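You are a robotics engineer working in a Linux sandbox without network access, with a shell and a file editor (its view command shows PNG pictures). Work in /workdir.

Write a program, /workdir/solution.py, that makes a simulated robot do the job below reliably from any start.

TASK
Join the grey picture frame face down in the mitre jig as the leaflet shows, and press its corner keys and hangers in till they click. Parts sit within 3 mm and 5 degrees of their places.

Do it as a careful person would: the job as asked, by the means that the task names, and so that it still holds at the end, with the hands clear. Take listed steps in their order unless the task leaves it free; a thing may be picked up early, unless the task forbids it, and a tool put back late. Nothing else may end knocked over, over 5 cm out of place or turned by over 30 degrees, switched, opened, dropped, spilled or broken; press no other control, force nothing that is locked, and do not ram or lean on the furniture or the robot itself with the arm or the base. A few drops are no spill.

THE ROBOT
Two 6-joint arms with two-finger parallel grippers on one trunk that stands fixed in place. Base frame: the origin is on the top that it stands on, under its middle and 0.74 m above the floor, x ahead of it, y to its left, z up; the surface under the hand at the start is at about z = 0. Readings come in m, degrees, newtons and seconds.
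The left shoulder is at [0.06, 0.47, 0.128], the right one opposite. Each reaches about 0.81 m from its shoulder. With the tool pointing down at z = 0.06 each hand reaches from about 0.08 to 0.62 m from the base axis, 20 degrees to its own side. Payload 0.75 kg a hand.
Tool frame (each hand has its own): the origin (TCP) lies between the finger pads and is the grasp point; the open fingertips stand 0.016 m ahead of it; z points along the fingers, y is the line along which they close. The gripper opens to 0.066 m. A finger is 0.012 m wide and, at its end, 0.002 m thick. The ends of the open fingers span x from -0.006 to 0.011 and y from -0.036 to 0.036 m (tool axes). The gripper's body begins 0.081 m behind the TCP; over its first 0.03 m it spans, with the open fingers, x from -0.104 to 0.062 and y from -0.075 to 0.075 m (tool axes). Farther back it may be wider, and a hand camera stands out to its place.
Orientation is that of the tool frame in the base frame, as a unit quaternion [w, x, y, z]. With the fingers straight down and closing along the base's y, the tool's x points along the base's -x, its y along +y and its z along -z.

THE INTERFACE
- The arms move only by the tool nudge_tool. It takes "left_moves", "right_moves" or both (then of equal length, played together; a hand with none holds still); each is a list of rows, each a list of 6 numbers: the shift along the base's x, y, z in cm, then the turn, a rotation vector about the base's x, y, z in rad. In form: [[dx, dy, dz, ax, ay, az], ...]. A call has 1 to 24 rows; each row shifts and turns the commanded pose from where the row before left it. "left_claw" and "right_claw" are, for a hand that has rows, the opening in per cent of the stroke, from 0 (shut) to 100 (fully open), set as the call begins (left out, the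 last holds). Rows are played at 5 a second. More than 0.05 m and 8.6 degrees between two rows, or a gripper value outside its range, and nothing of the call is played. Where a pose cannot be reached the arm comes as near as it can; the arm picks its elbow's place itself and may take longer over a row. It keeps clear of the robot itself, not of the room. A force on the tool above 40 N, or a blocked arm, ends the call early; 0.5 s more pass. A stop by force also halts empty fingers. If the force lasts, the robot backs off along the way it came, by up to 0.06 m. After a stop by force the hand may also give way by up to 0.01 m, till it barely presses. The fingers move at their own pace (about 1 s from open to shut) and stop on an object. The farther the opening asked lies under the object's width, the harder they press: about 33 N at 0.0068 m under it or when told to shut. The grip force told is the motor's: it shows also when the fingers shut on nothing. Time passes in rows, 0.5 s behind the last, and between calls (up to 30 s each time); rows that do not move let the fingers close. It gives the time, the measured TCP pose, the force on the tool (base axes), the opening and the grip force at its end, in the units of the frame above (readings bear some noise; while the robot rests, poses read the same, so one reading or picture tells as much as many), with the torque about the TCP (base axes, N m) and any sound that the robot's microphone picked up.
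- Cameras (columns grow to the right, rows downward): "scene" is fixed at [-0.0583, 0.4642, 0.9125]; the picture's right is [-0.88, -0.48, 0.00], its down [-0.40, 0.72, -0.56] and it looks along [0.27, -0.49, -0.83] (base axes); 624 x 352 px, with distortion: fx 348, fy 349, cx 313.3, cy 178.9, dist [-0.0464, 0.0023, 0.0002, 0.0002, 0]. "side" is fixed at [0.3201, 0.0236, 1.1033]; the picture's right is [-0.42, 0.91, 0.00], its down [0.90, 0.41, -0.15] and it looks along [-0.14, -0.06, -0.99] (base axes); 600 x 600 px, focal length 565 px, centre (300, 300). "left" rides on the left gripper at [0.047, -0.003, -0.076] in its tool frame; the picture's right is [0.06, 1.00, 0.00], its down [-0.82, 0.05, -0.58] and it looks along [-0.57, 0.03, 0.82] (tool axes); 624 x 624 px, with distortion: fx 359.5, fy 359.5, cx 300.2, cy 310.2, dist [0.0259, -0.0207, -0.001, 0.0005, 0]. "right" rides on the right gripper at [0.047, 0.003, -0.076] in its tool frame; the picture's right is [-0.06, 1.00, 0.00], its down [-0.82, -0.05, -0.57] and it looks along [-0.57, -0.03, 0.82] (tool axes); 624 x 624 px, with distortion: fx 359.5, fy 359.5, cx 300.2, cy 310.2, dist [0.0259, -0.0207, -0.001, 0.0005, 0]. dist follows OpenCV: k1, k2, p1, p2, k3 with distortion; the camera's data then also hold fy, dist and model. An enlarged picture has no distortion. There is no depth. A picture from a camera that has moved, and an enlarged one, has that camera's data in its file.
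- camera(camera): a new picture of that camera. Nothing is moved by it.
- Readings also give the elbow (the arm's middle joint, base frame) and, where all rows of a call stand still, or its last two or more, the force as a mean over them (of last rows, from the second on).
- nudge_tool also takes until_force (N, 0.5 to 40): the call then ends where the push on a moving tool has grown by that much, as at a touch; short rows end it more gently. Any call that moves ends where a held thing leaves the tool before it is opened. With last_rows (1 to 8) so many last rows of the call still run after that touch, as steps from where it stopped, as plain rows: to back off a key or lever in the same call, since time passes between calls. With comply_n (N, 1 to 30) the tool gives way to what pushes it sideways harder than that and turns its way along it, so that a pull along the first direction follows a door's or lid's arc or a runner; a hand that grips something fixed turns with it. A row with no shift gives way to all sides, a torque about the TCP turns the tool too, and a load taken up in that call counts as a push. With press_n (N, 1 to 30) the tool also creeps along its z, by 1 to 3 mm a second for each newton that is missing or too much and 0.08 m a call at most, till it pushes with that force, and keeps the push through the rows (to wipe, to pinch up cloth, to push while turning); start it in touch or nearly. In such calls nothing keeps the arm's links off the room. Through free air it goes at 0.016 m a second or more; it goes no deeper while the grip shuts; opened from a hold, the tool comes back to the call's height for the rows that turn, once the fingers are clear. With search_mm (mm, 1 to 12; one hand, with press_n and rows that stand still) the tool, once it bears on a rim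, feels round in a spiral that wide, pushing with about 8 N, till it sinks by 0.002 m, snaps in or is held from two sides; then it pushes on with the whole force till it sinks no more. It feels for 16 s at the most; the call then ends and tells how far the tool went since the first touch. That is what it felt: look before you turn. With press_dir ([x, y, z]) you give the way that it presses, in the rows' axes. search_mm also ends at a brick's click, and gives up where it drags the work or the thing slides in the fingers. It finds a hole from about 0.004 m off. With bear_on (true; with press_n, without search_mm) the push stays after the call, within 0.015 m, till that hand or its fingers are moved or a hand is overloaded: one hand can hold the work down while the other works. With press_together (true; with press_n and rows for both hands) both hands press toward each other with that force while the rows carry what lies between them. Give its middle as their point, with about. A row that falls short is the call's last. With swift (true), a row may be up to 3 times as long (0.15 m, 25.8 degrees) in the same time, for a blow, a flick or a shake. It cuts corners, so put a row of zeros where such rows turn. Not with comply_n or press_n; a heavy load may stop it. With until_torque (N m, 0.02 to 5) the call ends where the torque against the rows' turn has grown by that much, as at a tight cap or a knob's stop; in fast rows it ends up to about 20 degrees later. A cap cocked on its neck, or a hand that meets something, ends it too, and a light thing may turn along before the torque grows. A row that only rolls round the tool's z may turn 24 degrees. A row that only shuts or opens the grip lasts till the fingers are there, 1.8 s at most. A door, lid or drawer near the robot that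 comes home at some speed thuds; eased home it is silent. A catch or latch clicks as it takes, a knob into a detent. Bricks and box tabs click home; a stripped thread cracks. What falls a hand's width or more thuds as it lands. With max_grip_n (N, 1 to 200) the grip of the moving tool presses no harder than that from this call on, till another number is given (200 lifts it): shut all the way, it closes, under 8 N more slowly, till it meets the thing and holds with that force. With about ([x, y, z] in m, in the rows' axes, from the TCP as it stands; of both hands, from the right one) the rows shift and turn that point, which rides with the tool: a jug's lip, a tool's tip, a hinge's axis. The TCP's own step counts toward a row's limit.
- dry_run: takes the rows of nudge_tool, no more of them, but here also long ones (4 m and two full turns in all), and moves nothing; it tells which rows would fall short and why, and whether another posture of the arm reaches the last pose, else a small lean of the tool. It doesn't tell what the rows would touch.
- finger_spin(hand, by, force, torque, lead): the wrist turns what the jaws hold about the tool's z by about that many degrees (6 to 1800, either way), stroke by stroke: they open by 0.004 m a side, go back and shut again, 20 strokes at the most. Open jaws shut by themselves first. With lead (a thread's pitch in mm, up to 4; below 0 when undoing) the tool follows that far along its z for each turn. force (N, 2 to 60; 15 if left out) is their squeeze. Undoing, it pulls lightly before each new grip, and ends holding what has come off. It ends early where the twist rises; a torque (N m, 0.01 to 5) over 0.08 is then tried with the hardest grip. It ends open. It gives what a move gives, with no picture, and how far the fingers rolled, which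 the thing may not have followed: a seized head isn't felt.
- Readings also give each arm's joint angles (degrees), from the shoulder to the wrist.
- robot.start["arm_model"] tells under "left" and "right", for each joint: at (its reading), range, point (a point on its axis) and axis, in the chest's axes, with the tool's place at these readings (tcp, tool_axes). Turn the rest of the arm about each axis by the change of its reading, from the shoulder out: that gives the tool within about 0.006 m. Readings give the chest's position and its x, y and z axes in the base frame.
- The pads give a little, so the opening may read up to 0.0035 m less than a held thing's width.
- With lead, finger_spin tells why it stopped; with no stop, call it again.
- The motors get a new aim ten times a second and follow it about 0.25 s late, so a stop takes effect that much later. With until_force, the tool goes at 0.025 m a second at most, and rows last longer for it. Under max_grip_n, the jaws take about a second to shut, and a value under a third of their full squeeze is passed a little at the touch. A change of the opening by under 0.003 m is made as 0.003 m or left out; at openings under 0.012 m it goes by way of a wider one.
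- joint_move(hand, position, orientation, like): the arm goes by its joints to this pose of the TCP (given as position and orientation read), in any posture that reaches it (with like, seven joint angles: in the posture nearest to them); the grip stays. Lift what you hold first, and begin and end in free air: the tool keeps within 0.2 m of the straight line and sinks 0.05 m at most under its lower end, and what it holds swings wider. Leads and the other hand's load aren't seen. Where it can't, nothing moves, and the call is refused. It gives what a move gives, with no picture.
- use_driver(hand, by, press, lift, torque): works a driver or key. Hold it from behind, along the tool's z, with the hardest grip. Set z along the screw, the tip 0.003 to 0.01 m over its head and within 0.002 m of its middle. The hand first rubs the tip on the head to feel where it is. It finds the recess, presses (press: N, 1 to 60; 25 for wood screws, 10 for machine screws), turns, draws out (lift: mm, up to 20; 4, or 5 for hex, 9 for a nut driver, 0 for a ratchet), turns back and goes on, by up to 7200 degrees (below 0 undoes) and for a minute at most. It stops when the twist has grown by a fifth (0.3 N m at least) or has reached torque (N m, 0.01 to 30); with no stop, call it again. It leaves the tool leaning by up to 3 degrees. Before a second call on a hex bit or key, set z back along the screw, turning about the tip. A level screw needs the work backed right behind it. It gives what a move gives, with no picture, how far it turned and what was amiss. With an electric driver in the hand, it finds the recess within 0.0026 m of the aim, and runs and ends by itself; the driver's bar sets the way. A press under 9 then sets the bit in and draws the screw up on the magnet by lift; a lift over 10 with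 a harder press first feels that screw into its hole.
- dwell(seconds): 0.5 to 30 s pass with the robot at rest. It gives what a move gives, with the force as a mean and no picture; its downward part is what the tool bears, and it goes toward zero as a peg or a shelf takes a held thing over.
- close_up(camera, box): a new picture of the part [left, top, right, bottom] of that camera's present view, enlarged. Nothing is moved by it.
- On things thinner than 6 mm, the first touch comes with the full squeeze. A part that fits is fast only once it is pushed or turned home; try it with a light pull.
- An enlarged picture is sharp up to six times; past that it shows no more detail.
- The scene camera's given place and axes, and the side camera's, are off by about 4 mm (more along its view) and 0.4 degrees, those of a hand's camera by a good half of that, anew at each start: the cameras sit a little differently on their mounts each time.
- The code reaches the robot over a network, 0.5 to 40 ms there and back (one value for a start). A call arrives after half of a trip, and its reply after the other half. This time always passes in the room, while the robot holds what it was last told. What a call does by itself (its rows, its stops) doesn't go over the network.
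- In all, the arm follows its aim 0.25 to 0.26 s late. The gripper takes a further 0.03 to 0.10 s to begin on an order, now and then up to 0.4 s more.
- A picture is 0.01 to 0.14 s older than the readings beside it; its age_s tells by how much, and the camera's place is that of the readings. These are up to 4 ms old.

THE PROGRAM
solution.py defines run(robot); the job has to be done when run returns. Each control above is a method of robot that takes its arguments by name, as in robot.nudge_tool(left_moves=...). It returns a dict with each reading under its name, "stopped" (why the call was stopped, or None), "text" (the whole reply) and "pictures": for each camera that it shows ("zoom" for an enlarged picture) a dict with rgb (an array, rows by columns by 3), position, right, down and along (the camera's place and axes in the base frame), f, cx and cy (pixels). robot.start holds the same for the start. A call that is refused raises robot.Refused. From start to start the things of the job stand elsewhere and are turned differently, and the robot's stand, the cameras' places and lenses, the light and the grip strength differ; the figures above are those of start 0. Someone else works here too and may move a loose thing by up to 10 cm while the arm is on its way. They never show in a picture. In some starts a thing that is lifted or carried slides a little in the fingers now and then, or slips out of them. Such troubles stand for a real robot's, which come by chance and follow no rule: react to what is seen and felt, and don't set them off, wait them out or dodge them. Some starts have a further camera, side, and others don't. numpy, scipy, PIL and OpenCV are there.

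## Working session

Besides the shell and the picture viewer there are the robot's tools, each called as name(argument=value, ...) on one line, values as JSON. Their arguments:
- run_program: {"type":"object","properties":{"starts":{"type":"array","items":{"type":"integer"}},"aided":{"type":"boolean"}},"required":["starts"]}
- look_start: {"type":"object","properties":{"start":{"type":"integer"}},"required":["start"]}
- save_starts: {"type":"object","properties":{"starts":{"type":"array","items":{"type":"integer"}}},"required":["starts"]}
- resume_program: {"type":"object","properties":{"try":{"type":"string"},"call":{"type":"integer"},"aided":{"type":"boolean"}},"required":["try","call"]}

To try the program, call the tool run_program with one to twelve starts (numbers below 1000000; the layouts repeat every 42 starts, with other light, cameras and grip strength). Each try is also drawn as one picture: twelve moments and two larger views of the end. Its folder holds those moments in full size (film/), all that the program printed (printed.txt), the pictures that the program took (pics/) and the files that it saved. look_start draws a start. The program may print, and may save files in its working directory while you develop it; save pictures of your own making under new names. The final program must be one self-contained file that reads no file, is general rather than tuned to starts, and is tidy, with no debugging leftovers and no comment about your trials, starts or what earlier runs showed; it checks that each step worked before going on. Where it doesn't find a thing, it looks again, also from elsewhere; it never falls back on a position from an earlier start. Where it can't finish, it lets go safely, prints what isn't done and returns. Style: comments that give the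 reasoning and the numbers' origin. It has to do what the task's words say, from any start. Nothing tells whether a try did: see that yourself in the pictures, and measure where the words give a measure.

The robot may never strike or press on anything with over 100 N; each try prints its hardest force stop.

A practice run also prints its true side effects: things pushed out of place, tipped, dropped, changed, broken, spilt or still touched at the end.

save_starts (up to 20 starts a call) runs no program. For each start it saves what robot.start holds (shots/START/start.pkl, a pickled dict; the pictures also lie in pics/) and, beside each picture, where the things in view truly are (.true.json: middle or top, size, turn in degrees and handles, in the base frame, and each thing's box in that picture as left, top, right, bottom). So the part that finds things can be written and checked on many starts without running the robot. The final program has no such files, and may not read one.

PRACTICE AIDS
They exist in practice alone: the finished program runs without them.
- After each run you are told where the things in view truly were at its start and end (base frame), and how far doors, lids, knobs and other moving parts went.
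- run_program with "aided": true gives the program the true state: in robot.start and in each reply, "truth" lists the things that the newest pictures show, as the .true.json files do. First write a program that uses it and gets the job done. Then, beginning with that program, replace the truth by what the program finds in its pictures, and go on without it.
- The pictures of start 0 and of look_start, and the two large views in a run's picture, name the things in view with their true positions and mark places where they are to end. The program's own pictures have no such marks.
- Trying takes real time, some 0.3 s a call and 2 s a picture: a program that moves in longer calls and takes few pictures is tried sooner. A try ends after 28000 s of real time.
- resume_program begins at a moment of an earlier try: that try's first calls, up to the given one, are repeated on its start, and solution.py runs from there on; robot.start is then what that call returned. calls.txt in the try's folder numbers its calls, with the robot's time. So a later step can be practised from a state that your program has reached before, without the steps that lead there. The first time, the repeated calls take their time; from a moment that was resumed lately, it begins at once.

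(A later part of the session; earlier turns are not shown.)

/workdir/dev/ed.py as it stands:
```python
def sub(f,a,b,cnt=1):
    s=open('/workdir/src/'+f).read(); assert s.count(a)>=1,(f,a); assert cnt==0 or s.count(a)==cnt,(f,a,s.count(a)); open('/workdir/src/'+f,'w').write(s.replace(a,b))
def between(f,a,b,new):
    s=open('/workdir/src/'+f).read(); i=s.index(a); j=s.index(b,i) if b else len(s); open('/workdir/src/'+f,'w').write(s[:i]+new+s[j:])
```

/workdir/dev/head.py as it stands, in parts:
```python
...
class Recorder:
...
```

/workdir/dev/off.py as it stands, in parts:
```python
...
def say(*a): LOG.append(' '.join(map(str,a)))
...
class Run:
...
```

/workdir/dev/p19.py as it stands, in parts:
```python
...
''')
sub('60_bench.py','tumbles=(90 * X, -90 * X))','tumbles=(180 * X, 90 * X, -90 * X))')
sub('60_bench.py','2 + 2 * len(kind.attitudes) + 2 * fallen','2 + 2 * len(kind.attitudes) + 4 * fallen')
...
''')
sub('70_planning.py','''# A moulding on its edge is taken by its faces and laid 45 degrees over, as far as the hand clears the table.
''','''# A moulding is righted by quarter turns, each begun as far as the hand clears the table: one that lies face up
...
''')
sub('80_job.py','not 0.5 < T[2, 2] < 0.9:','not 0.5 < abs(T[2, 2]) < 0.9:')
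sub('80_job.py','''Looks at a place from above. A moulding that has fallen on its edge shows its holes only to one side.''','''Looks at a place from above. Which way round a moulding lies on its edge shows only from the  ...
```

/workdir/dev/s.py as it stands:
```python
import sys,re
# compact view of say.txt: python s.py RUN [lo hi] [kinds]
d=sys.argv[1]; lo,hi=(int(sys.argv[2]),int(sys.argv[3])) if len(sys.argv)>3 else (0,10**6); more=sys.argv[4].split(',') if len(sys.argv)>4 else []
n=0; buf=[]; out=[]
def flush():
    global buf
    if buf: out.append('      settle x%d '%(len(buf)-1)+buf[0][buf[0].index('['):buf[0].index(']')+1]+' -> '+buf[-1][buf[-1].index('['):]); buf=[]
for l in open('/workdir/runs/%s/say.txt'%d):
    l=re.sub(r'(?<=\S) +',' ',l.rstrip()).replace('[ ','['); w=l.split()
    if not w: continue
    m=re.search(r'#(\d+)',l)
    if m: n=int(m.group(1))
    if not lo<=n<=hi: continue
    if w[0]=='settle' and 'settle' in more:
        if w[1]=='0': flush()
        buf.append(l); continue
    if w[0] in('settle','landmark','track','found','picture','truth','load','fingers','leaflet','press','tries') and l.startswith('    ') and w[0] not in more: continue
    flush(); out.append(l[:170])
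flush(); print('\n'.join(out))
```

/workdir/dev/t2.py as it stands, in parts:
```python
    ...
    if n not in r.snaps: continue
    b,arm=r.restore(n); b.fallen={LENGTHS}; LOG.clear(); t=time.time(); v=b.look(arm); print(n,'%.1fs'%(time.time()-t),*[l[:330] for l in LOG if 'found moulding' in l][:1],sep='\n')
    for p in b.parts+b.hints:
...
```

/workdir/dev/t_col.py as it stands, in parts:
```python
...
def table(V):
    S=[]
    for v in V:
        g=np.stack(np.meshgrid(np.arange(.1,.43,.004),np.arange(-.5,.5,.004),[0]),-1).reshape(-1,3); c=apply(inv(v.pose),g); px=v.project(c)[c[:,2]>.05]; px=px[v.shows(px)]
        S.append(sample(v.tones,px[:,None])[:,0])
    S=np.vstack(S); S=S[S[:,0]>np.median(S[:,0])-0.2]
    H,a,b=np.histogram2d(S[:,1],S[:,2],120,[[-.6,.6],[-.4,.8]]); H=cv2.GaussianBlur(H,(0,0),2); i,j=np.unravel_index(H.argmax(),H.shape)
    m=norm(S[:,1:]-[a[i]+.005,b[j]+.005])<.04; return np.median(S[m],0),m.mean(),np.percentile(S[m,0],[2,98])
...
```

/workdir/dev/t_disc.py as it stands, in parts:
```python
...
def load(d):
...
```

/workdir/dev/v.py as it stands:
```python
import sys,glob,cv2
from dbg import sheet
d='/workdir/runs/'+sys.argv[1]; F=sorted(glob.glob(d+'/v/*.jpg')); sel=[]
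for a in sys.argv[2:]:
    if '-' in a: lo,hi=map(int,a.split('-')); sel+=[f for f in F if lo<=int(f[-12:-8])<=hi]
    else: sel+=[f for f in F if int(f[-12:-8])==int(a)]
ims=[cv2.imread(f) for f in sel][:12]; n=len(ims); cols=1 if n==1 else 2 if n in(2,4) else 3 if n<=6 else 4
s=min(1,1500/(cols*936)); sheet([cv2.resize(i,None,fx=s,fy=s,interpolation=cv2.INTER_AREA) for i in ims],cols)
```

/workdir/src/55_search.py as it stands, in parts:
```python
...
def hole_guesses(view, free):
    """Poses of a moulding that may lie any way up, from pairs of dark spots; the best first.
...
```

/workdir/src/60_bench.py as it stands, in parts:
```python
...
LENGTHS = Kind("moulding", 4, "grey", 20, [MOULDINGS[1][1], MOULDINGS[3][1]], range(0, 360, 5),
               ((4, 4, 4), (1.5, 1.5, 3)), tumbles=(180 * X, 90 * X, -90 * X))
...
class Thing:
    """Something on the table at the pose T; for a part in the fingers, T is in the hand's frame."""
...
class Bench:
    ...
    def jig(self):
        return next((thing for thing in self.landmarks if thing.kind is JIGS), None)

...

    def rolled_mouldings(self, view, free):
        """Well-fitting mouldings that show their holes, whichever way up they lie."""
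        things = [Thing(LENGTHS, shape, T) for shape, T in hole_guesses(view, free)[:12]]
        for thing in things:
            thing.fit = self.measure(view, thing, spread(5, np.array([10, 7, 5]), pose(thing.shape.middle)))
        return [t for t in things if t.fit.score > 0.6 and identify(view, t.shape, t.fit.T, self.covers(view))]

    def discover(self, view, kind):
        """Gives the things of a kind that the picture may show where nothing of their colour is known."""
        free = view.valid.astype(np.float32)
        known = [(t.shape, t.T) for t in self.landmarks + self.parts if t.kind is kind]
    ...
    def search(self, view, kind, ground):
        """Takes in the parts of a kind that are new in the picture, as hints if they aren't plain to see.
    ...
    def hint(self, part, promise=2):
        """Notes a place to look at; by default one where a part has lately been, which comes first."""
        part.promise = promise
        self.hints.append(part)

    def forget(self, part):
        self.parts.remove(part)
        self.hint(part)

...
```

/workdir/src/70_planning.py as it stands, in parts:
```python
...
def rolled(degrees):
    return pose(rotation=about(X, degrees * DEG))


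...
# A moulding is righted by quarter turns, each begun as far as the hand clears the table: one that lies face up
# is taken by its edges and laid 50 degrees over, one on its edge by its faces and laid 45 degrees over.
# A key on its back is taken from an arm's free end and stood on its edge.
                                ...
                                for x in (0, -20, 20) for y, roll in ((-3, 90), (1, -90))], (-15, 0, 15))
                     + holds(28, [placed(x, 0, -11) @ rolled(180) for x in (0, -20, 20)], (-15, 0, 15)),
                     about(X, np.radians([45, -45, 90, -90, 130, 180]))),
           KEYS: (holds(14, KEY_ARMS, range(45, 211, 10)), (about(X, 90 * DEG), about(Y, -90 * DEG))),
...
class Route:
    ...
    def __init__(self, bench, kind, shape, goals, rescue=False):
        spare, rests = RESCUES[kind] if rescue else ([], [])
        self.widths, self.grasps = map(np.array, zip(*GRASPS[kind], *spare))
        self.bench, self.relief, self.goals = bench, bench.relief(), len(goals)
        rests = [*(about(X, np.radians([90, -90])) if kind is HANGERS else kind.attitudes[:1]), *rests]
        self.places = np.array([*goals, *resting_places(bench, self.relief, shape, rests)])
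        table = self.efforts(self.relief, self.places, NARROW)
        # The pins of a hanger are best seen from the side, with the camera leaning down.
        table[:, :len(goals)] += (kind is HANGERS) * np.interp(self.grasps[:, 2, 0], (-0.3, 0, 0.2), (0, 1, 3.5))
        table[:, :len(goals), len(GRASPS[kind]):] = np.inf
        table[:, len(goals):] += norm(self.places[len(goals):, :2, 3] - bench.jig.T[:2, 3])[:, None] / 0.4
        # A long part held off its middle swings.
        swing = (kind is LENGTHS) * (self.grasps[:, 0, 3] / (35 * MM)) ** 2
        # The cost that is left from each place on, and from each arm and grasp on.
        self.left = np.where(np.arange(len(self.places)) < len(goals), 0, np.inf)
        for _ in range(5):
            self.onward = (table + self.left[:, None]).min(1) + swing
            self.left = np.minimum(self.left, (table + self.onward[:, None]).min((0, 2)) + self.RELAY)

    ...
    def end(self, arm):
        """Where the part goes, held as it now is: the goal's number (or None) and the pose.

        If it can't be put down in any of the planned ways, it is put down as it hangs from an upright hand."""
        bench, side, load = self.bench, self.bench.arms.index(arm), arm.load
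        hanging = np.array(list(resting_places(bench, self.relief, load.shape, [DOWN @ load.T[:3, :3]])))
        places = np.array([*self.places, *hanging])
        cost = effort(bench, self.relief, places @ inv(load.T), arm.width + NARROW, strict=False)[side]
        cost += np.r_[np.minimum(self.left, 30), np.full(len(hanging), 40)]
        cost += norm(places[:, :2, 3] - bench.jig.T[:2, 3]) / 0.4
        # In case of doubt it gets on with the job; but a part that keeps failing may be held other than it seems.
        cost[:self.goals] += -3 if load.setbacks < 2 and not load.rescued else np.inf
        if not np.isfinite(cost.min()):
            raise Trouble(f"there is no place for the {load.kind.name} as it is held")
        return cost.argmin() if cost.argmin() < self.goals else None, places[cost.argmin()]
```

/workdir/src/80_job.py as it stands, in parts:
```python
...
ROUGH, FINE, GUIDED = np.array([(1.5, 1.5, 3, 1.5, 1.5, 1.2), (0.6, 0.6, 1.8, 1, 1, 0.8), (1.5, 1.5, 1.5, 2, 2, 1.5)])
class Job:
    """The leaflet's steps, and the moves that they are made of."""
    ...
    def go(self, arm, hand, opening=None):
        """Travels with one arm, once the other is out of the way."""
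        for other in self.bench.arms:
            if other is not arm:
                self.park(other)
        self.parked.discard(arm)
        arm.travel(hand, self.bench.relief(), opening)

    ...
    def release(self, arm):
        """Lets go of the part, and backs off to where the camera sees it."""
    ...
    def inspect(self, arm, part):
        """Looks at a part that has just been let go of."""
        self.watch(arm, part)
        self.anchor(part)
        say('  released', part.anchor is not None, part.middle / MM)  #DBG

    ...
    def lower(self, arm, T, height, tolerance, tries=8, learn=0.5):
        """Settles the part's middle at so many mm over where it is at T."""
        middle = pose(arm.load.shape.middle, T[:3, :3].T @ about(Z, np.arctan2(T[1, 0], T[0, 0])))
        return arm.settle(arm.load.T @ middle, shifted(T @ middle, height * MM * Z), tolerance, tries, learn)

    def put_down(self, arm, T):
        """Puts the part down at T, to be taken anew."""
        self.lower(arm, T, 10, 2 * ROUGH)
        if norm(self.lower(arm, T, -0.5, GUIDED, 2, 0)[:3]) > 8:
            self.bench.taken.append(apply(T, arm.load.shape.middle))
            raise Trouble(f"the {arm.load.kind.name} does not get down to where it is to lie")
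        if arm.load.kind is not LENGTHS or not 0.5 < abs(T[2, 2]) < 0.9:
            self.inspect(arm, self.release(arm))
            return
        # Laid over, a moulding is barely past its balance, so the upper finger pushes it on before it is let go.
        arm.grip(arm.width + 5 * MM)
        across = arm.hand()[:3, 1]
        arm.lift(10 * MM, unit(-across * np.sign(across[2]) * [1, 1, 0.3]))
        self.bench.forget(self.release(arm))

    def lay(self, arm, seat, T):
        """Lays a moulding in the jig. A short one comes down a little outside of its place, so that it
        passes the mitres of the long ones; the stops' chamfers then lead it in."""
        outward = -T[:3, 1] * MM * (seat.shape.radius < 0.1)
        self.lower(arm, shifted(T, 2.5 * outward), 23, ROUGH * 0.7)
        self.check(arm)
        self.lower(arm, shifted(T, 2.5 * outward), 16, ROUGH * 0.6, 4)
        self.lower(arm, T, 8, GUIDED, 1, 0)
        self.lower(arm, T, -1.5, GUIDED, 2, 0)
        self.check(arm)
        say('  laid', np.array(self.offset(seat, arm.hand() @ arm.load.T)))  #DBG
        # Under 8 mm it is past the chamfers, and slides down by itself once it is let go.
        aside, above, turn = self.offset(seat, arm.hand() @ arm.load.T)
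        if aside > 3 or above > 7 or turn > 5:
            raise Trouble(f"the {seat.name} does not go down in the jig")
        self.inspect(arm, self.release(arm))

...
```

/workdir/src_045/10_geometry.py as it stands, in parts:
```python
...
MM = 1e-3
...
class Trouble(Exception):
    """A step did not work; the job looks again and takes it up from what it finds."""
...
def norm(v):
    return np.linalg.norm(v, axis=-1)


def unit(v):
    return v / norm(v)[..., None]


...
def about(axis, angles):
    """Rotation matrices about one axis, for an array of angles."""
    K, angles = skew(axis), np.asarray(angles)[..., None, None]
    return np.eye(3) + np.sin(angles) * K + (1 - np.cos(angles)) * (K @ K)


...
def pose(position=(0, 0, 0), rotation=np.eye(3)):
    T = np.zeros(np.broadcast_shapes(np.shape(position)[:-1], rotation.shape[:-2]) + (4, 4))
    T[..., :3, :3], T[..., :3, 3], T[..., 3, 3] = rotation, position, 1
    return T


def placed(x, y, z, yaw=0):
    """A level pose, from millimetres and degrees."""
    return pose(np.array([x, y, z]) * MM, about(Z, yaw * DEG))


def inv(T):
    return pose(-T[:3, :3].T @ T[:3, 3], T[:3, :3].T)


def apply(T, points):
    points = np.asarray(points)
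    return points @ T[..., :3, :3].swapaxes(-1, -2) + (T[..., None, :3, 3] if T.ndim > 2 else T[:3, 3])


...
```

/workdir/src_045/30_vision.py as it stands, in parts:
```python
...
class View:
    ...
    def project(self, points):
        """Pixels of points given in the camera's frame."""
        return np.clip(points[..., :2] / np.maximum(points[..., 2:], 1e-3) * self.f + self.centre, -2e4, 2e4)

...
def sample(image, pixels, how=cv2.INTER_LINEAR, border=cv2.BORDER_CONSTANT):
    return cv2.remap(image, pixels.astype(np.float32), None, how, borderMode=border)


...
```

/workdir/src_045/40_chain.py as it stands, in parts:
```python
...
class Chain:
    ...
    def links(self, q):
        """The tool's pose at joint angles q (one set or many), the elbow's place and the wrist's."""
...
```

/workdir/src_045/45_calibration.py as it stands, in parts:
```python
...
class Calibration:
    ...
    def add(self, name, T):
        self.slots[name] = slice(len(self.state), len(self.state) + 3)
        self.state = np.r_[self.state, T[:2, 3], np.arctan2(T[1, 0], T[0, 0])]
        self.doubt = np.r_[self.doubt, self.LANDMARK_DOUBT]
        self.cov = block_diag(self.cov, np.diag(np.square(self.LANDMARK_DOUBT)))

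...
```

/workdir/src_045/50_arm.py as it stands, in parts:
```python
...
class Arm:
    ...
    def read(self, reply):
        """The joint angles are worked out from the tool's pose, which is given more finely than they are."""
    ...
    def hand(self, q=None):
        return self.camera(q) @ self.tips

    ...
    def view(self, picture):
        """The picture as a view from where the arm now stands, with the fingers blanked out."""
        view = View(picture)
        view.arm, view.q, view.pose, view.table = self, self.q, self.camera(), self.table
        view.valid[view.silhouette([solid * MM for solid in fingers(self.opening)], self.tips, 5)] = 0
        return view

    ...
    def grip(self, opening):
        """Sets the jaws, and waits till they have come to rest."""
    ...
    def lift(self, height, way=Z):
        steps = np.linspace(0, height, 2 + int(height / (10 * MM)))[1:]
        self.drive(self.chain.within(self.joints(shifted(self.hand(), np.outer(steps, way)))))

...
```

```bash
cd /workdir; d=runs/050_start120; grep -E "faceup|stage|hunt|pick|gripped|  to |TROUBLE|released|FORGET|laid" $d/say.txt | sed -n 71,125p | cut -c1-150; python dev/s.py 050_start120 100 110 settle,truth,load | cut -c1-170; python dev/s.py 050_start120 124 132 settle,truth,load | cut -c1-170; grep SHORT $d/say.txt | head
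```

```text
  hunt moulding [ 200.0 -150.0    0.0] 0
  hunt moulding [ 200.0 -300.0    0.0] 0
TROUBLE no moulding that is needed can be found
== stage #210 t=642 wall 584 277MB ['drilled long moulding']
  hunt moulding [ 108.7 -119.7    2.4] 6
  hunt moulding [ 126.2 -114.1   12.6] 6
  hunt moulding [ 117.8 -162.0   -4.4] 1
    faceup 0.72/0.47/0.98 [ 126.9 -114.5   11.7] [-0.0  1.0  0.0] 0.1212270596855339
  pick moulding [ 126.9 -114.5   11.7] cost 12.5 0 85 0
  pick moulding [ 126.0 -118.9   11.8] cost 11.6 0 85 0
  gripped 19.1
  to rest [127.4 191.0  24.0] [ 35.2 -35.2 -84.9] hand z [-0.7  0.3 -0.7] x -0.2
== stage #257 t=797 wall 752 277MB ['drilled long moulding']
  hunt moulding [141.5 192.9  13.6] 3
  pick moulding [143.9 186.2  12.0] cost 0.9 0 6 0
  pick moulding [143.2 185.1  10.4] cost -0.1 0 6 0
  gripped 27.3
  to drilled long moulding [368.0 -31.5  34.0] [ 0.0  0.0 89.4] hand z [-0.0 -0.3 -1.0] x 0.3
  laid [0.1 0.4 0.8]
  released True [368.4 -31.2  23.1]
== stage #285 t=838 wall 797 277MB ['plain long moulding']
  pick moulding [330.5 243.2  16.9] cost 0.5 0 4 0
  pick moulding [328.5 243.0  14.0] cost -0.5 0 4 0
  gripped 27.3
  to plain long moulding [216.0 -29.8  34.0] [ -0.0  -0.0 -90.6] hand z [ 0.0 -0.0 -1.0] x -0.0
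  laid [ 1.4 -0.1  0.6]
  released True [216.1 -27.8  24.4]
== stage #307 t=870 wall 837 277MB ['drilled short moulding']
  pick moulding [329.3 183.2  14.2] cost 0.3 0 4 0
  pick moulding [331.3 182.6  15.6] cost -0.7 0 4 0
  gripped 27.3
  to drilled short moulding [293.3  75.4  34.0] [  0.0   0.0 179.3] hand z [ 0.0 -0.0 -1.0] x 0.0
  laid [0.8 0.1 1.0]
  released True [293.9  75.3  23.8]
== stage #331 t=906 wall 881 277MB ['plain short moulding']
  pick moulding [359.0 365.2  13.2] cost 5.3 0 3 0
  pick moulding [355.4 363.6  13.9] cost 4.3 0 3 0
  gripped 27.3
  to rest [291.7 -50.5  34.0] [ -0.0  -0.0 -90.0] hand z [-0.0 -0.3 -1.0] x 0.3
  released False [292.6 -50.9  24.1]
== stage #350 t=933 wall 911 277MB ['plain short moulding']
  pick moulding [292.6 -50.9  24.1] cost 1.6 1 24 0
  pick moulding [292.6 -50.5  24.3] cost 0.6 1 24 0
  gripped 27.3
  to plain short moulding [ 290.8 -136.5   34.0] [ 0.0  0.0 -0.6] hand z [ 0.0 -0.0 -1.0] x -0.0
  laid [0.9 0.1 0.5]
  released True [ 289.9 -135.8   24.6]
== stage #374 t=974 wall 959 277MB ['near right corner key', 'far right corner key', 'far left corner key', 'near left corner key']
  pick corner key [ 263.7 -311.0   15.0] cost 0.3 1 14 0
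  pick corner key [ 264.9 -310.2   16.5] cost -0.7 1 14 0
  gripped 12.8
  to far right corner key [ 376.7 -147.5   34.0] [ 0.0  0.0 89.4] hand z [-0.1 -0.0 -1.0] x -0.1
== stage #407 t=1020 wall 1012 277MB ['near right corner key', 'far left corner key', 'near left corner key']
  pick corner key [ 361.1 -415.9   11.2] cost 0.4 1 14 0
  pick corner key [ 360.8 -412.2   13.5] cost -0.3 1 14 0
      truth LOAD drilled long moulding [289.0 -4.0 67.0] 91.0 130 err [4.3 -4.6 -2.4] dyaw -1.2 tilt 130.3
      settle x1 [-0.7 2.4 -23.4 -0.3 0.0 0.2] -> [-0.5 0.4 -1.1 0.1 0.0 -0.0] 0.6 [1.0 4.3 5.4]
      settle x1 [-0.5 0.4 -11.6 0.1 0.0 -0.0] -> [-0.0 0.3 0.1 0.1 -0.1 0.0] 0.0 [0.6 1.7 4.6]
== stage #109 t=329 wall 251 277MB ['drilled long moulding']
  hunt moulding [284.3 -9.4 26.6] 1
    faceup 0.89/0.96/0.94 [294.9 -3.9 20.0] [-0.0 -0.0 -1.0] 0.1212270596855339
== stage #131 t=366 wall 288 277MB ['drilled long moulding']
  hunt moulding [122.7 -210.5 13.4] 1
  SHORT [-39.4 -17.2 -15.5] [-92.7  49.3  53.1  47.2  75.1  -6.9]
  SHORT [-12.3 222.8 -88.3] [-96.8  28.9  76.8  49.1  77.7 -14.1]
  SHORT [  0.7  -0.7 -13.3] [-111.9   -1.0  148.6   62.7   62.0  115.2]
```

```bash
cd /workdir/dev; python v.py 050_start120 99-133; python - <<'EOF'
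from off import *
r=Run('050_start120')
last=None
for n,(name,kw,rep) in enumerate(r.L[:330]):
    t=[u for u in rep.get('truth') or [] if u['name']=='drilled long moulding']
    if t:
        s=(tuple(np.round(np.array(t[0]['centre'])*1000)),t[0]['yaw'],t[0]['tilt'])
        if s!=last: print(n,name,*s)
        last=s
EOF
```

```text
0 start (np.float64(232.0), np.float64(304.0), np.float64(16.0)) 11.0 180
40 nudge_tool (np.float64(232.0), np.float64(305.0), np.float64(16.0)) 11.0 180
42 nudge_tool (np.float64(232.0), np.float64(306.0), np.float64(41.0)) 10.0 179
44 nudge_tool (np.float64(231.0), np.float64(306.0), np.float64(56.0)) 11.0 179
45 nudge_tool (np.float64(171.0), np.float64(-143.0), np.float64(64.0)) 91.0 130
46 nudge_tool (np.float64(145.0), np.float64(-64.0), np.float64(136.0)) 93.0 129
47 nudge_tool (np.float64(144.0), np.float64(-62.0), np.float64(142.0)) 93.0 128
48 nudge_tool (np.float64(111.0), np.float64(-45.0), np.float64(46.0)) 90.0 179
49 nudge_tool (np.float64(129.0), np.float64(-41.0), np.float64(39.0)) 90.0 178
51 nudge_tool (np.float64(130.0), np.float64(-44.0), np.float64(23.0)) 91.0 178
52 nudge_tool (np.float64(130.0), np.float64(-43.0), np.float64(11.0)) 91.0 179
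54 nudge_tool (np.float64(130.0), np.float64(-43.0), np.float64(10.0)) 91.0 180
66 nudge_tool (np.float64(129.0), np.float64(-43.0), np.float64(10.0)) 91.0 180
68 nudge_tool (np.float64(130.0), np.float64(-42.0), np.float64(32.0)) 90.0 180
70 nudge_tool (np.float64(130.0), np.float64(-41.0), np.float64(53.0)) 90.0 180
71 nudge_tool (np.float64(102.0), np.float64(67.0), np.float64(181.0)) -53.0 149
72 nudge_tool (np.float64(104.0), np.float64(183.0), np.float64(88.0)) 163.0 153
73 nudge_tool (np.float64(129.0), np.float64(226.0), np.float64(54.0)) 90.0 129
75 nudge_tool (np.float64(127.0), np.float64(224.0), np.float64(42.0)) 90.0 130
76 nudge_tool (np.float64(127.0), np.float64(225.0), np.float64(66.0)) 90.0 130
77 nudge_tool (np.float64(113.0), np.float64(54.0), np.float64(174.0)) -129.0 167
78 nudge_tool (np.float64(132.0), np.float64(-5.0), np.float64(42.0)) -90.0 176
80 nudge_tool (np.float64(131.0), np.float64(-6.0), np.float64(21.0)) -89.0 178
81 nudge_tool (np.float64(131.0), np.float64(-6.0), np.float64(12.0)) -89.0 179
82 nudge_tool (np.float64(131.0), np.float64(-7.0), np.float64(12.0)) -89.0 179
83 nudge_tool (np.float64(132.0), np.float64(-7.0), np.float64(10.0)) -90.0 180
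96 nudge_tool (np.float64(132.0), np.float64(-8.0), np.float64(32.0)) -90.0 180
98 nudge_tool (np.float64(131.0), np.float64(-8.0), np.float64(38.0)) -90.0 180
99 nudge_tool (np.float64(270.0), np.float64(-10.0), np.float64(113.0)) 58.0 140
100 nudge_tool (np.float64(289.0), np.float64(-4.0), np.float64(67.0)) 91.0 130
102 nudge_tool (np.float64(287.0), np.float64(-4.0), np.float64(45.0)) 91.0 130
103 nudge_tool (np.float64(287.0), np.float64(-5.0), np.float64(33.0)) 91.0 130
104 nudge_tool (np.float64(293.0), np.float64(-5.0), np.float64(24.0)) 90.0 180
118 nudge_tool (np.float64(292.0), np.float64(-5.0), np.float64(24.0)) 90.0 180
120 nudge_tool (np.float64(291.0), np.float64(-6.0), np.float64(47.0)) 90.0 179
122 nudge_tool (np.float64(129.0), np.float64(-212.0), np.float64(51.0)) 91.0 130
124 nudge_tool (np.float64(127.0), np.float64(-214.0), np.float64(30.0)) 90.0 130
125 nudge_tool (np.float64(127.0), np.float64(-214.0), np.float64(20.0)) 90.0 130
147 nudge_tool (np.float64(136.0), np.float64(-215.0), np.float64(10.0)) 89.0 180
148 nudge_tool (np.float64(136.0), np.float64(-214.0), np.float64(10.0)) 89.0 180
149 nudge_tool (np.float64(135.0), np.float64(-217.0), np.float64(34.0)) 89.0 180
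151 nudge_tool (np.float64(125.0), np.float64(-116.0), np.float64(14.0)) 93.0 90
243 nudge_tool (np.float64(125.0), np.float64(-116.0), np.float64(14.0)) 92.0 90
245 nudge_tool (np.float64(127.0), np.float64(-115.0), np.float64(36.0)) 93.0 90
247 nudge_tool (np.float64(146.0), np.float64(151.0), np.float64(81.0)) -110.0 54
248 nudge_tool (np.float64(133.0), np.float64(183.0), np.float64(53.0)) -89.0 47
250 nudge_tool (np.float64(132.0), np.float64(184.0), np.float64(28.0)) -89.0 46
251 nudge_tool (np.float64(132.0), np.float64(184.0), np.float64(18.0)) -89.0 46
252 nudge_tool (np.float64(134.0), np.float64(184.0), np.float64(17.0)) -89.0 41
254 nudge_tool (np.float64(139.0), np.float64(184.0), np.float64(16.0)) -89.0 29
255 nudge_tool (np.float64(141.0), np.float64(184.0), np.float64(15.0)) -89.0 24
257 nudge_tool (np.float64(139.0), np.float64(184.0), np.float64(10.0)) -89.0 0
266 nudge_tool (np.float64(140.0), np.float64(184.0), np.float64(10.0)) -89.0 0
268 nudge_tool (np.float64(138.0), np.float64(186.0), np.float64(35.0)) -88.0 0
270 nudge_tool (np.float64(137.0), np.float64(187.0), np.float64(44.0)) -89.0 0
271 nudge_tool (np.float64(326.0), np.float64(-15.0), np.float64(63.0)) 65.0 6
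272 nudge_tool (np.float64(368.0), np.float64(-31.0), np.float64(60.0)) 90.0 0
273 nudge_tool (np.float64(368.0), np.float64(-32.0), np.float64(60.0)) 90.0 1
275 nudge_tool (np.float64(365.0), np.float64(-31.0), np.float64(48.0)) 90.0 1
277 nudge_tool (np.float64(365.0), np.float64(-31.0), np.float64(40.0)) 90.0 1
278 nudge_tool (np.float64(367.0), np.float64(-30.0), np.float64(35.0)) 90.0 1
279 nudge_tool (np.float64(366.0), np.float64(-30.0), np.float64(26.0)) 90.0 1
282 nudge_tool (np.float64(366.0), np.float64(-30.0), np.float64(24.0)) 90.0 0
325 nudge_tool (np.float64(366.0), np.float64(-31.0), np.float64(24.0)) 90.0 0
```

View /workdir/dev/m.png

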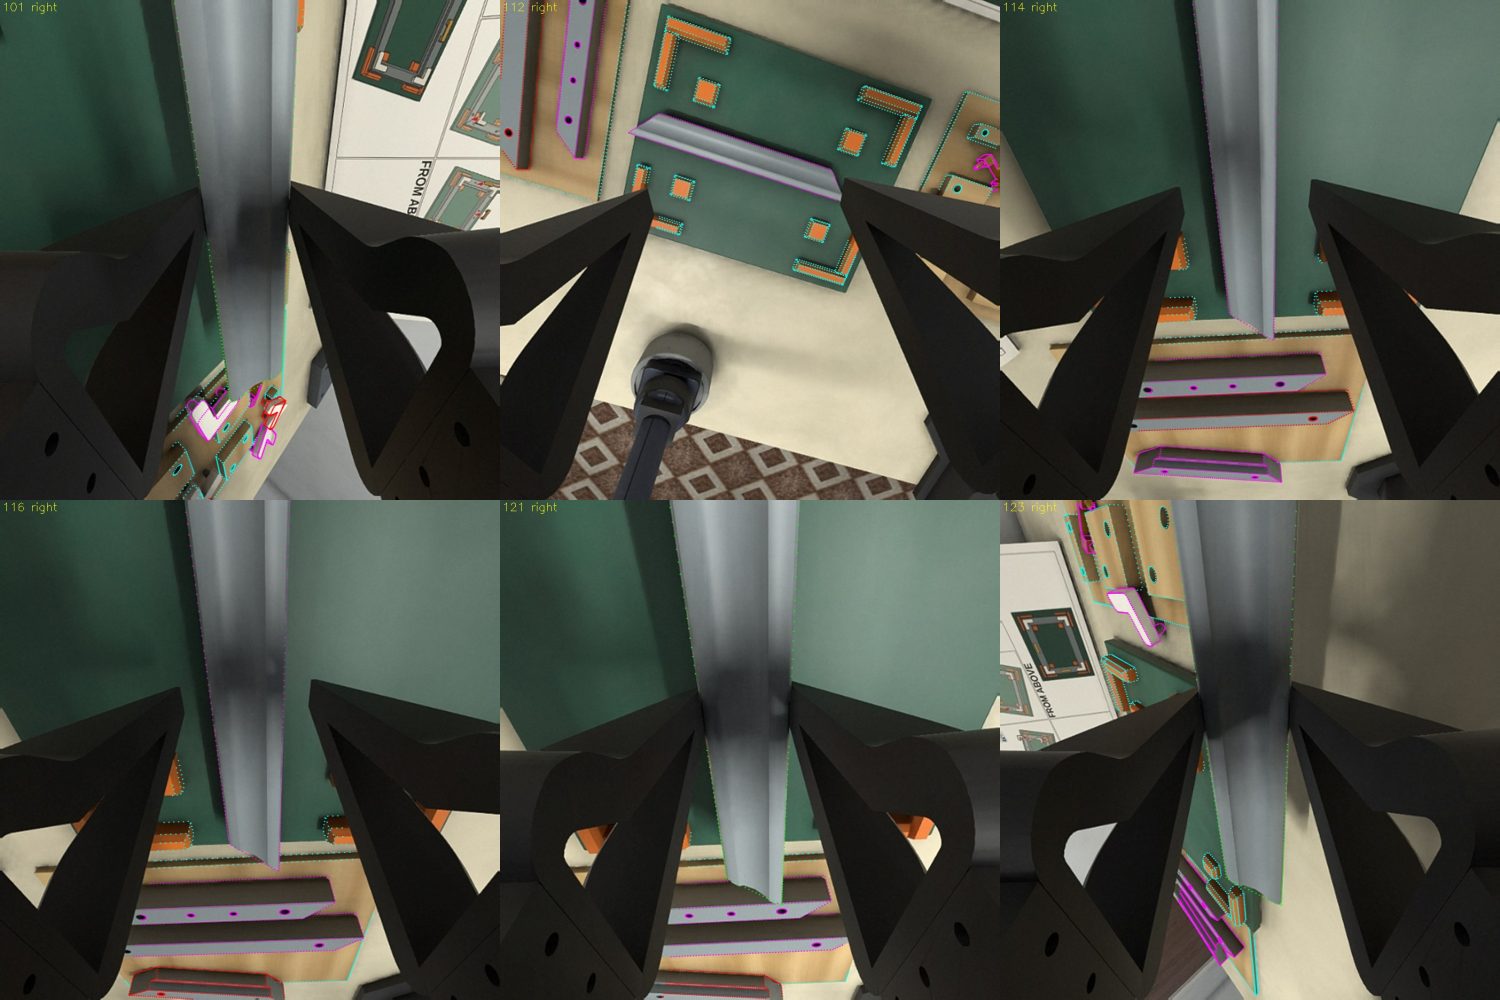

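```bash
cd /workdir; cat src/40_chain.py; grep -h SHORT runs/03[0-9]*/say.txt runs/04*/say.txt | awk '{$1="";print}' | sort | uniq | head -50; sed -n 1,12p runs/050_start120/calls.txt; sed -n '/^123 /,/^160 /p' runs/050_start120/calls.txt | tr '\n' ';'
```

```text
# ----------------------------------------------------------------------------- an arm's geometry

class Chain:
    """Waist, shoulder, elbow and a three-axis wrist, sized from the robot's own description.

    The left arm is the right one's mirror image; here the angles of both count the same way."""

    def __init__(self, start, side):
        model = start["arm_model"][side]
        _, shoulder, _, elbow, _, wrist, _ = np.array(model["point"])
        self.shoulder = shoulder + start["chest position"]
        self.upper, self.fore = norm(elbow - shoulder), norm(wrist - elbow)
        self.hand = norm(model["tcp"] - wrist)
        # The upper arm is cranked: at a reading of zero it leans forward by this much.
        outward = np.cross(model["axis"][1], Z) @ (elbow - shoulder)
        self.crank = np.arctan2(outward, (elbow - shoulder)[2]) - model["at"][1] * DEG
        self.limits = np.delete(model["range"], 2, axis=0) * DEG

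    def links(self, q):
        """The tool's pose at joint angles q (one set or many), the elbow's place and the wrist's."""
        waist = about(Z, q[..., 0])
        elbow = self.shoulder + (waist @ about(Y, q[..., 1] + self.crank))[..., 2] * self.upper
        forearm = waist @ about(Y, q[..., 1] + q[..., 2])
        wrist = elbow + forearm[..., 2] * self.fore
        R = forearm @ about(Z, q[..., 3]) @ about(Y, q[..., 4]) @ about(Z, q[..., 5])
        return pose(wrist + R[..., 2] * self.hand, R), elbow, wrist

    def forward(self, q):
        return self.links(q)[0]

    def joints(self, T, least_bend=16 * DEG):
        """The elbow-up angles for a tool pose (or many). Where that is too far, the elbow still keeps its
        least bend: once straight, it may fold the wrong way."""
        x, y, z = np.moveaxis(T[..., :3, 3] - T[..., :3, 2] * self.hand - self.shoulder, -1, 0)
        bend = np.arccos(np.clip((x * x + y * y + z * z - self.upper ** 2 - self.fore ** 2)
                                 / (2 * self.upper * self.fore), -1, np.cos(least_bend)))
        lean = np.arctan2(np.hypot(x, y), z) - np.arctan2(self.fore * np.sin(bend),
                                                          self.upper + self.fore * np.cos(bend))
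        waist = np.arctan2(y, x)
        W = (about(Z, waist) @ about(Y, lean + bend)).swapaxes(-1, -2) @ T[..., :3, :3]
        return np.stack([waist, lean - self.crank, bend + self.crank, np.arctan2(W[..., 1, 2], W[..., 0, 2]),
                         np.arccos(np.clip(W[..., 2, 2], -1, 1)), np.arctan2(W[..., 2, 1], -W[..., 2, 0])], -1)

    def within(self, q):
        """The nearest angles that leave room for the joints' offsets and dead bands."""
        return np.clip(q, self.limits[:, 0] + 3 * DEG, self.limits[:, 1] - 3 * DEG)

    def leverage(self, q):
        """How far (m) the arm's weight hangs out from the shoulder, the elbow and two wrist axes."""
        T, elbow, wrist = self.links(q)
        outward = about(Z, q[..., 0])[..., 0]
        forearm = about(Z, q[..., 0]) @ about(Y, q[..., 1] + q[..., 2])
        pitch_axis = (forearm @ about(Z, q[..., 3]))[..., 1]
        hang = 0.09 * T[..., :3, 2]
        turning = np.cross(hang, -Z)
        return np.stack([((wrist + hang / 2 - self.shoulder) * outward).sum(-1),
                         ((wrist + hang / 2 - elbow) * outward).sum(-1),
                         (turning * forearm[..., 2]).sum(-1), (turning * pitch_axis).sum(-1)], -1)

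    def strain(self, q):
        """A cost for postures near a limit or a straight wrist, infinite at them, and for a stretched arm,
        whose elbow turns small errors of the aim into large ones of height."""
        room = np.minimum(np.minimum(q - self.limits[:, 0], self.limits[:, 1] - q).min(-1), q[..., 4] - 12 * DEG)
        bend = q[..., 2] - self.crank
        cost = (10 * DEG / np.maximum(room, DEG)) ** 2 + (28 * DEG / np.maximum(bend, DEG)) ** 4
        return np.where((room > 6 * DEG) & (bend > 19 * DEG), cost, np.inf)
 [ -4.8 0.9 -14.3] [-17.9 -17.2 158.4 50.0 47.9 58.6]
 [ 1.0 0.6 -3.4] [ 44.2 -23.6 156.3 -30.8 41.8 115.2]
 [-0.3 -0.2 -5.4] [ 46.6 -23.2 155.9 -31.1 42.5 -62.2]
 [-0.7 0.2 -5.0] [ 46.4 -23.2 156.0 -31.2 42.4 -62.3]
 [-1.0 -2.2 -0.5] [ 59.4 64.3 14.2 1.8 95.9 150.3]
1 2.9 s nudge_tool
2 4.8 s nudge_tool
3 4.8 s camera
4 7.3 s nudge_tool
5 7.3 s camera
6 9.8 s nudge_tool
7 9.8 s camera
8 12.2 s nudge_tool
9 12.3 s camera
10 18.4 s nudge_tool
11 22.8 s nudge_tool
12 22.8 s camera
123 303.0 s nudge_tool;124 304.1 s nudge_tool;125 304.2 s camera;126 305.7 s nudge_tool;127 307.1 s nudge_tool;128 308.0 s nudge_tool;129 309.5 s nudge_tool;130 309.6 s camera;131 311.3 s nudge_tool;132 316.6 s nudge_tool;133 318.8 s nudge_tool;134 318.8 s camera;135 320.9 s nudge_tool;136 322.0 s nudge_tool;137 323.1 s nudge_tool;138 324.1 s nudge_tool;139 325.4 s nudge_tool;140 326.6 s nudge_tool;141 327.5 s nudge_tool;142 329.2 s nudge_tool;143 330.6 s nudge_tool;144 334.3 s nudge_tool;145 334.3 s camera;146 343.2 s nudge_tool;147 343.2 s camera;148 346.1 s nudge_tool;149 346.1 s camera;150 348.8 s nudge_tool;151 350.1 s nudge_tool;152 351.1 s nudge_tool;153 352.6 s nudge_tool;154 352.6 s camera;155 356.1 s nudge_tool;156 356.1 s camera;157 358.0 s nudge_tool;158 359.2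 s nudge_tool;159 360.1 s nudge_tool;160 361.0 s nudge_tool;
```

```bash
cd /workdir/dev; python - <<'EOF'
from off import *
r=Run('050_start120')
for n in (45,46,75): print(n,r.L[n][2]['text'][:520].replace('\n',' '),'\n')
import re
t=open('/workdir/runs/050_start120/say.txt').read().split('\n')
pend=[]
for l in t:
    if 'found moulding' in l or 'faceup' in l or 'hunt' in l: pend.append(l.strip()[:190])
    m=re.search(r'picture #(\d+)',l)
    if m:
        n=int(m.group(1))
        if n<34 or 150<n<240:
            pend=[p for p in pend if 'hunt' in p or 'faceup' in p or float(p.split('[')[1].split()[0])<260]
            if any('found' in p for p in pend): print(n,*pend,sep='\n   ')
        pend=[]
EOF
```

```text
45 time_s: 217.9 left_position: [0.1738, -0.1173, 0.0747] left_orientation: [0.31, 0.693, 0.607, 0.236] left_contact_force: [5.0, 22.8, 3.9] left_ft_torque: [0.25, 0.1, 0.23] left_opening: 0.0273 left_finger_force: 28.8 left_joint angles: [92.7, 49.3, 0.0, 53.2, -47.3, 75.1, 6.9] left_elbow: [0.047, 0.204, 0.2778] left hand out of reach, approached as far as the arm can: row 19 (row 19: the arm would meet the robot's body; short by 0.03 m and 7.0 degrees) right_position: [0.2739, -0.4994, 0.2189] right_orientation: [0 

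46 time_s: 220.4 left_position: [0.148, -0.0366, 0.1459] left_orientation: [0.317, 0.676, 0.616, 0.251] left_contact_force: [5.4, -26.5, 1.0] left_ft_torque: [0.21, -0.08, 0.18] left_opening: 0.0273 left_finger_force: 28.8 left_joint angles: [96.8, 29.0, 0.0, 76.7, -49.1, 77.8, 14.0] left_elbow: [0.0369, 0.274, 0.3621] left hand out of reach, approached as far as the arm can: row 6 (row 6: the arm would meet the robot's body; short by 0.005 m and 0.0 degrees) right_position: [0.2739, -0.4994, 0.2189] right_orientation 

75 time_s: 271.7 left_position: [0.1318, 0.2288, 0.0529] left_orientation: [0.229, -0.616, 0.654, -0.375] left_contact_force: [-0.1, -2.2, 6.6] left_ft_torque: [0.05, -0.23, 0.13] left_opening: 0.0273 left_finger_force: 29.4 left_joint angles: [111.9, -0.9, 0.0, 148.5, -62.6, 62.0, -115.3] left_elbow: [0.04, 0.419, 0.4291] left hand out of reach, approached as far as the arm can: row 1 (row 1: the arm would meet the robot's body; short by 0.013 m and 1.0 degrees) right_position: [0.2737, -0.4994, 0.2193] right_orienta 

18
   found moulding [235.7 314.5  10.3] 0.60/0.88/1.00* 0.47/0.55/0.81 0.50/0.71/1.00 0.52/0.70/1.00
18
   found moulding [237.1 311.4  15.3] 0.54/0.35/0.59 0.49/0.57/0.52 0.73/0.50/0.43* 0.62/0.34/0.80
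21
   hunt moulding [235.7 314.5  10.3] 4
   found moulding [239.8 305.3  14.9] 0.67/0.83/1.00* 0.52/0.68/1.00 0.61/0.78/1.00 0.53/0.70/1.00
23
   hunt moulding [239.8 305.3  14.9] 3
   found moulding [239.3 305.1  15.2] 0.61/0.63/1.00* 0.51/0.56/0.76 0.55/0.56/1.00 0.46/0.53/0.78
25
   hunt moulding [200.0 450.0   0.0] 0
   found moulding [244.9 299.7  -1.7] 0.83/0.51/0.52 0.64/0.33/0.82 0.92/0.55/0.36* 0.67/0.31/0.60 0.39/0.23/0.65 0.52/0.07/0.79 0.35/0.23/0.77 0.63/0.29/0.79
29
   hunt moulding [380.0 300.0   0.0] 0
   found moulding [235.7 308.3   5.9] 0.83/0.75/0.62 0.74/0.91/0.73* 0.64/0.80/0.39 0.67/0.75/0.56 0.51/0.41/1.00 0.77/0.84/0.85 0.57/0.74/0.89 0.70/0.83/0.73
153
   hunt moulding [175.3 -23.3  29.2] 1
   found moulding [ 125.1 -112.8    8.2] 0.82/0.87/0.83* 0.85/0.90/0.79 0.64/0.88/0.81 0.85/0.89/0.79 0.75/0.82/1.00 0.82/0.85/1.00 0.62/0.82/1.00 0.82/0.84/1.00
155
   found moulding [ 116.5 -147.2   -5.1] 0.71/0.41/1.00 0.73/0.35/1.00 0.71/0.41/1.00* 0.73/0.35/1.00 0.70/0.37/1.00 0.70/0.37/1.00
   found moulding [119.5 -97.7  13.8] 0.79/0.91/0.87* 0.76/0.46/1.00 0.63/0.89/0.80 0.59/0.49/1.00 0.71/0.42/1.00 0.55/0.61/0.54 0.64/0.40/0.99 0.47/0.39/1.00
177
   hunt moulding [200.0 300.0   0.0] 0
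   found moulding [122.7 -90.8   6.8] 0.70/0.51/0.64 0.65/0.38/0.67 0.55/0.52/0.64 0.67/0.50/0.70 0.66/0.56/0.93* 0.63/0.40/0.82 0.64/0.56/0.77 0.62/0.56/0.92
180
   hunt moulding [122.7 -90.8   6.8] 1
   found moulding [ 125.9 -114.2   12.8] 0.86/0.88/0.90* 0.82/0.85/0.91 0.63/0.89/0.89 0.82/0.85/0.91 0.82/0.88/1.00 0.86/0.89/1.00 0.64/0.89/1.00 0.86/0.89/1.00
183
   found moulding [ 128.7 -114.5   14.9] 0.66/0.39/1.00 0.66/0.37/0.98 0.69/0.38/0.97 0.66/0.39/1.00 0.75/0.47/1.00* 0.66/0.38/0.98 0.69/0.38/0.98 0.66/0.39/1.00
190
   hunt moulding [200.0  -0.0   0.0] 0
   found moulding [ 125.2 -115.4   12.1] 0.73/0.79/1.00* 0.79/0.82/1.00 0.53/0.83/1.00 0.79/0.83/1.00 0.66/0.76/1.00 0.87/0.81/1.00 0.48/0.80/1.00 0.86/0.85/1.00
193
   hunt moulding [ 125.2 -115.4   12.1] 1
   found moulding [ 126.2 -113.9   12.6] 0.76/0.86/1.00* 0.77/0.89/1.00 0.51/0.92/1.00 0.76/0.85/1.00 0.78/0.90/1.00 0.74/0.83/1.00 0.66/0.46/1.00 0.79/0.88/1.00
195
   found moulding [ 120.1 -144.0   -2.2] 0.70/0.42/1.00* 0.69/0.36/1.00 0.69/0.36/1.00 0.70/0.42/1.00 0.71/0.41/1.00
   found moulding [ 130.1 -106.3   32.4] 0.65/0.36/0.93 0.71/0.49/1.00 0.65/0.60/1.00* 0.66/0.50/1.00 0.70/0.39/1.00 0.65/0.40/1.00 0.59/0.32/0.98 0.53/0.37/1.00
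197
   hunt moulding [ 380.0 -300.0    0.0] 0
   found moulding [ 108.7 -119.7    2.4] 0.79/0.35/0.67 0.84/0.47/0.73 0.76/0.88/0.77* 0.74/0.55/0.60 0.67/0.70/0.33 0.76/0.47/1.00 0.70/0.90/0.77 0.60/-0.02/0.99
203
   hunt moulding [ 200.0 -150.0    0.0] 0
   found moulding [124.2 -88.1  19.7] 0.67/0.36/1.00 0.68/0.39/1.00 0.50/0.78/1.00 0.65/0.37/1.00 0.62/0.34/1.00 0.73/0.46/1.00 0.61/0.80/1.00* 0.69/0.46/1.00
205
   found moulding [ 126.9 -114.5   11.8] 0.49/0.37/1.00 0.48/0.44/1.00 0.55/0.38/1.00 0.72/0.16/1.00 0.74/0.51/1.00* 0.54/0.68/1.00 0.62/0.50/1.00 0.64/0.47/1.00
208
   found moulding [113.4 -79.5  -5.6] 0.67/0.39/1.00* 0.65/0.37/1.00 0.65/0.38/1.00 0.65/0.37/1.00 0.67/0.39/1.00 0.65/0.37/1.00 0.65/0.37/1.00 0.65/0.37/1.00
   found moulding [ 114.8 -137.9    3.2] 0.54/0.31/1.00 0.73/0.48/1.00 0.64/0.89/1.00* 0.63/0.47/1.00 0.67/0.40/1.00 0.66/0.39/0.95 0.66/0.43/1.00 0.57/0.36/0.98
212
   hunt moulding [ 108.7 -119.7    2.4] 6
   found moulding [ 126.2 -114.1   12.6] 0.81/0.77/1.00* 0.78/0.79/0.90 0.56/0.70/1.00 0.77/0.81/1.00 0.75/0.79/1.00 0.86/0.79/1.00 0.59/0.45/1.00 0.83/0.80/1.00
214
   found moulding [122.7 -99.7  17.8] 0.69/0.40/1.00 0.60/0.34/1.00 0.58/0.32/1.00 0.59/0.36/1.00 0.69/0.84/1.00* 0.76/0.45/1.00 0.55/0.26/1.00 0.65/0.51/1.00
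217
   found moulding [ 144.4 -114.1  -14.0] 0.75/0.44/0.93 0.73/0.54/0.95 0.60/0.70/1.00* 0.54/0.54/1.00 0.47/0.40/1.00 0.51/0.52/1.00 0.50/0.29/1.00 0.68/0.43/1.00
219
   hunt moulding [ 126.2 -114.1   12.6] 6
   found moulding [ 126.0 -114.5   12.9] 0.86/0.87/1.00* 0.82/0.83/1.00 0.65/0.87/1.00 0.82/0.83/1.00 0.81/0.87/1.00 0.85/0.89/1.00 0.63/0.87/1.00 0.85/0.89/1.00
223
   found moulding [ 117.8 -162.0   -4.4] 0.60/0.42/1.00 0.64/0.40/1.00 0.60/0.43/1.00 0.64/0.40/1.00* 0.64/0.38/0.98
227
   found moulding [ 109.9 -123.0   38.6] 0.66/0.33/1.00 0.68/0.56/1.00 0.67/0.58/1.00 0.72/0.74/1.00* 0.75/0.51/1.00 0.66/0.54/1.00 0.71/0.56/1.00 0.65/0.50/1.00
229
   hunt moulding [ 117.8 -162.0   -4.4] 1
   found moulding [ 126.0 -114.7   12.6] 0.84/0.86/0.93* 0.79/0.82/0.92 0.61/0.87/0.93 0.79/0.82/0.92 0.83/0.92/0.94 0.86/0.91/0.93 0.66/0.06/0.74 0.86/0.91/0.93
232
   found moulding [ 125.1 -114.8   12.6] 0.68/0.39/1.00 0.69/0.38/0.99 0.67/0.38/0.99* 0.67/0.39/1.00 0.69/0.38/0.99 0.68/0.38/1.00 0.67/0.38/0.99 0.69/0.38/0.99
235
   found moulding [ 126.9 -114.5   11.7] 0.69/0.40/1.00 0.55/0.47/1.00 0.72/0.47/0.98* 0.48/0.61/0.96 0.54/0.42/1.00 0.64/0.43/0.96 0.57/0.49/0.97 0.53/0.50/0.96
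   faceup 0.72/0.47/0.98 [ 126.9 -114.5   11.7] [-0.0  1.0  0.0] 0.1212270596855339
```

```bash
cd /workdir/dev; cat > p20.py <<'EOF'
from ed import *
between('60_bench.py','    def rolled_mouldings(','        for thing in things:','''    def rolled_mouldings(self, view, free):
        """Well-fitting mouldings that show their holes or their face, whichever way up they lie.

        One that was glimpsed from above is tried with its back and its face changed round as well."""
        hints = [hint for hint in self.hints if hint.kind is LENGTHS and hint.promise > 1.4
                 and sample(free, view.project(apply(inv(view.pose), hint.middle))[None, None]).all()]
        glimpsed = [(hint.shape, hint.T @ turn) for hint in hints[-2:]
                    for turn in (np.eye(4), pose(-20 * MM * Z, about(Y, np.pi)))]
        things = [Thing(LENGTHS, shape, T) for shape, T in hole_guesses(view, free)[:12] + glimpsed]
''')
sub('40_chain.py','''        """A cost for postures near a limit or a straight wrist, infinite at them, and for a stretched arm,
        whose elbow turns small errors of the aim into large ones of height."""''','''        """A cost for postures near a limit or a straight wrist, infinite at them; for a stretched arm, whose
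        elbow turns small errors of the aim into large ones of height; and for a forearm near the camera
        pole, which the robot stops some 45 mm from its axis."""''')
sub('40_chain.py','''        return np.where((room''','''        pole = norm(np.linspace(*self.links(q)[1:], 9)[..., :2]).min(0)
        cost += np.clip((75 * MM - pole) / (3 * MM), 0, 20)
        return np.where((room''')
sub('70_planning.py','placed(x, 0, -11) @ rolled(180)','placed(x, 0, -7) @ rolled(180)')
sub('70_planning.py','-90, 130, 180]','-90, 128, 180]')
sub('70_planning.py','laid 50 degrees over','laid 52 degrees over')
sub('70_planning.py','''        table[:, len(goals):] += norm(self.places[len(goals):, :2, 3] - bench.jig.T[:2, 3])[:, None] / 0.4
''','''        # Parts are best put down near the jig, where the arms are best known; above all one that is to be rolled.
        self.range = 0.1 if rescue and kind is LENGTHS else 0.4
        table[:, len(goals):] += norm(self.places[len(goals):, :2, 3] - bench.jig.T[:2, 3])[:, None] / self.range
''')
sub('70_planning.py','bench.jig.T[:2, 3]) / 0.4','bench.jig.T[:2, 3]) / self.range')
between('80_job.py','    def put_down(','    def lay(','''    def put_down(self, arm, T):
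        """Puts the part down at T, to be taken anew.

        A moulding that is laid over is barely at its balance. So it has to bear on its edge before the jaws
        ease, and the upper finger pushes it on before it is let go."""
        laid_over = arm.load.kind is LENGTHS and 0.5 < abs(T[2, 2]) < 0.9
        self.lower(arm, T, 10, 2 * ROUGH)
        if norm(self.lower(arm, T, -3 if laid_over else -0.5, GUIDED, 2, 0)[:3]) > 8:
            self.bench.taken.append(apply(T, arm.load.shape.middle))
            raise Trouble(f"the {arm.load.kind.name} does not get down to where it is to lie")
        if not laid_over:
            self.inspect(arm, self.release(arm))
            return
        arm.grip(arm.width + 5 * MM)
        across = arm.hand()[:3, 1]
        arm.lift(10 * MM, unit(-across * np.sign(across[2]) * [1, 1, 0.3]))
        self.bench.forget(self.release(arm))

''')
EOF
python p20.py
cat > e_one.py <<'EOF'
# practice only: stops once the first moulding lies in the jig; logs the true pose of the mouldings that move
_run=run; _survey=Job.survey; _adv=Job.advance
class _Quit(Exception): pass
def _s(self): _survey(self); self.bench.fallen.add(LENGTHS)
def _a(self,seats):
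    if seats is not None and seats[0] is not self.steps[0][0] or self.bench.looks>60: raise _Quit()
    _adv(self,seats)
Job.survey=_s; Job.advance=_a
def run(robot):
    try: _run(Recorder(robot))
    except _Quit: pass
    except Exception: say(_tb.format_exc()); print(_tb.format_exc()[-600:])
EOF
cat > roll.py <<'EOF'
import sys,glob,re
from off import *
for d in sorted(glob.glob('/workdir/runs/%s_*'%sys.argv[1])):
    r=Run(d.split('/')[-1]); ev=[]; last={}; n=0
    for l in open(d+'/say.txt'):
        m=re.search(r'#(\d+)',l); n=int(m.group(1)) if m else n
        if re.search('faceup|hunt m|pick m|  to |TROUBLE|GREMLIN|laid|Error',l) and not re.search('key|hanger',l) or 'TROUBLE' in l: ev.append((n+.5,' '.join(l.split())[:130]))
    for n,(name,kw,rep) in enumerate(r.L):
        for t in rep.get('truth') or []:
            if t['name'].endswith('moulding'):
                if abs(t['tilt']-last.get(t['name'],0))>4 and t['centre'][2]<0.045: ev.append((n,'      TRUE %s %s tilt %d'%(t['name'],np.array(t['centre'])*1000,t['tilt']))); last[t['name']]=t['tilt']
    print(d)
    for n,s in sorted(ev,key=lambda e:e[0]): print(int(n),s)
EOF
cd ..; python build.py e_one
```

```text
2190 lines
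```

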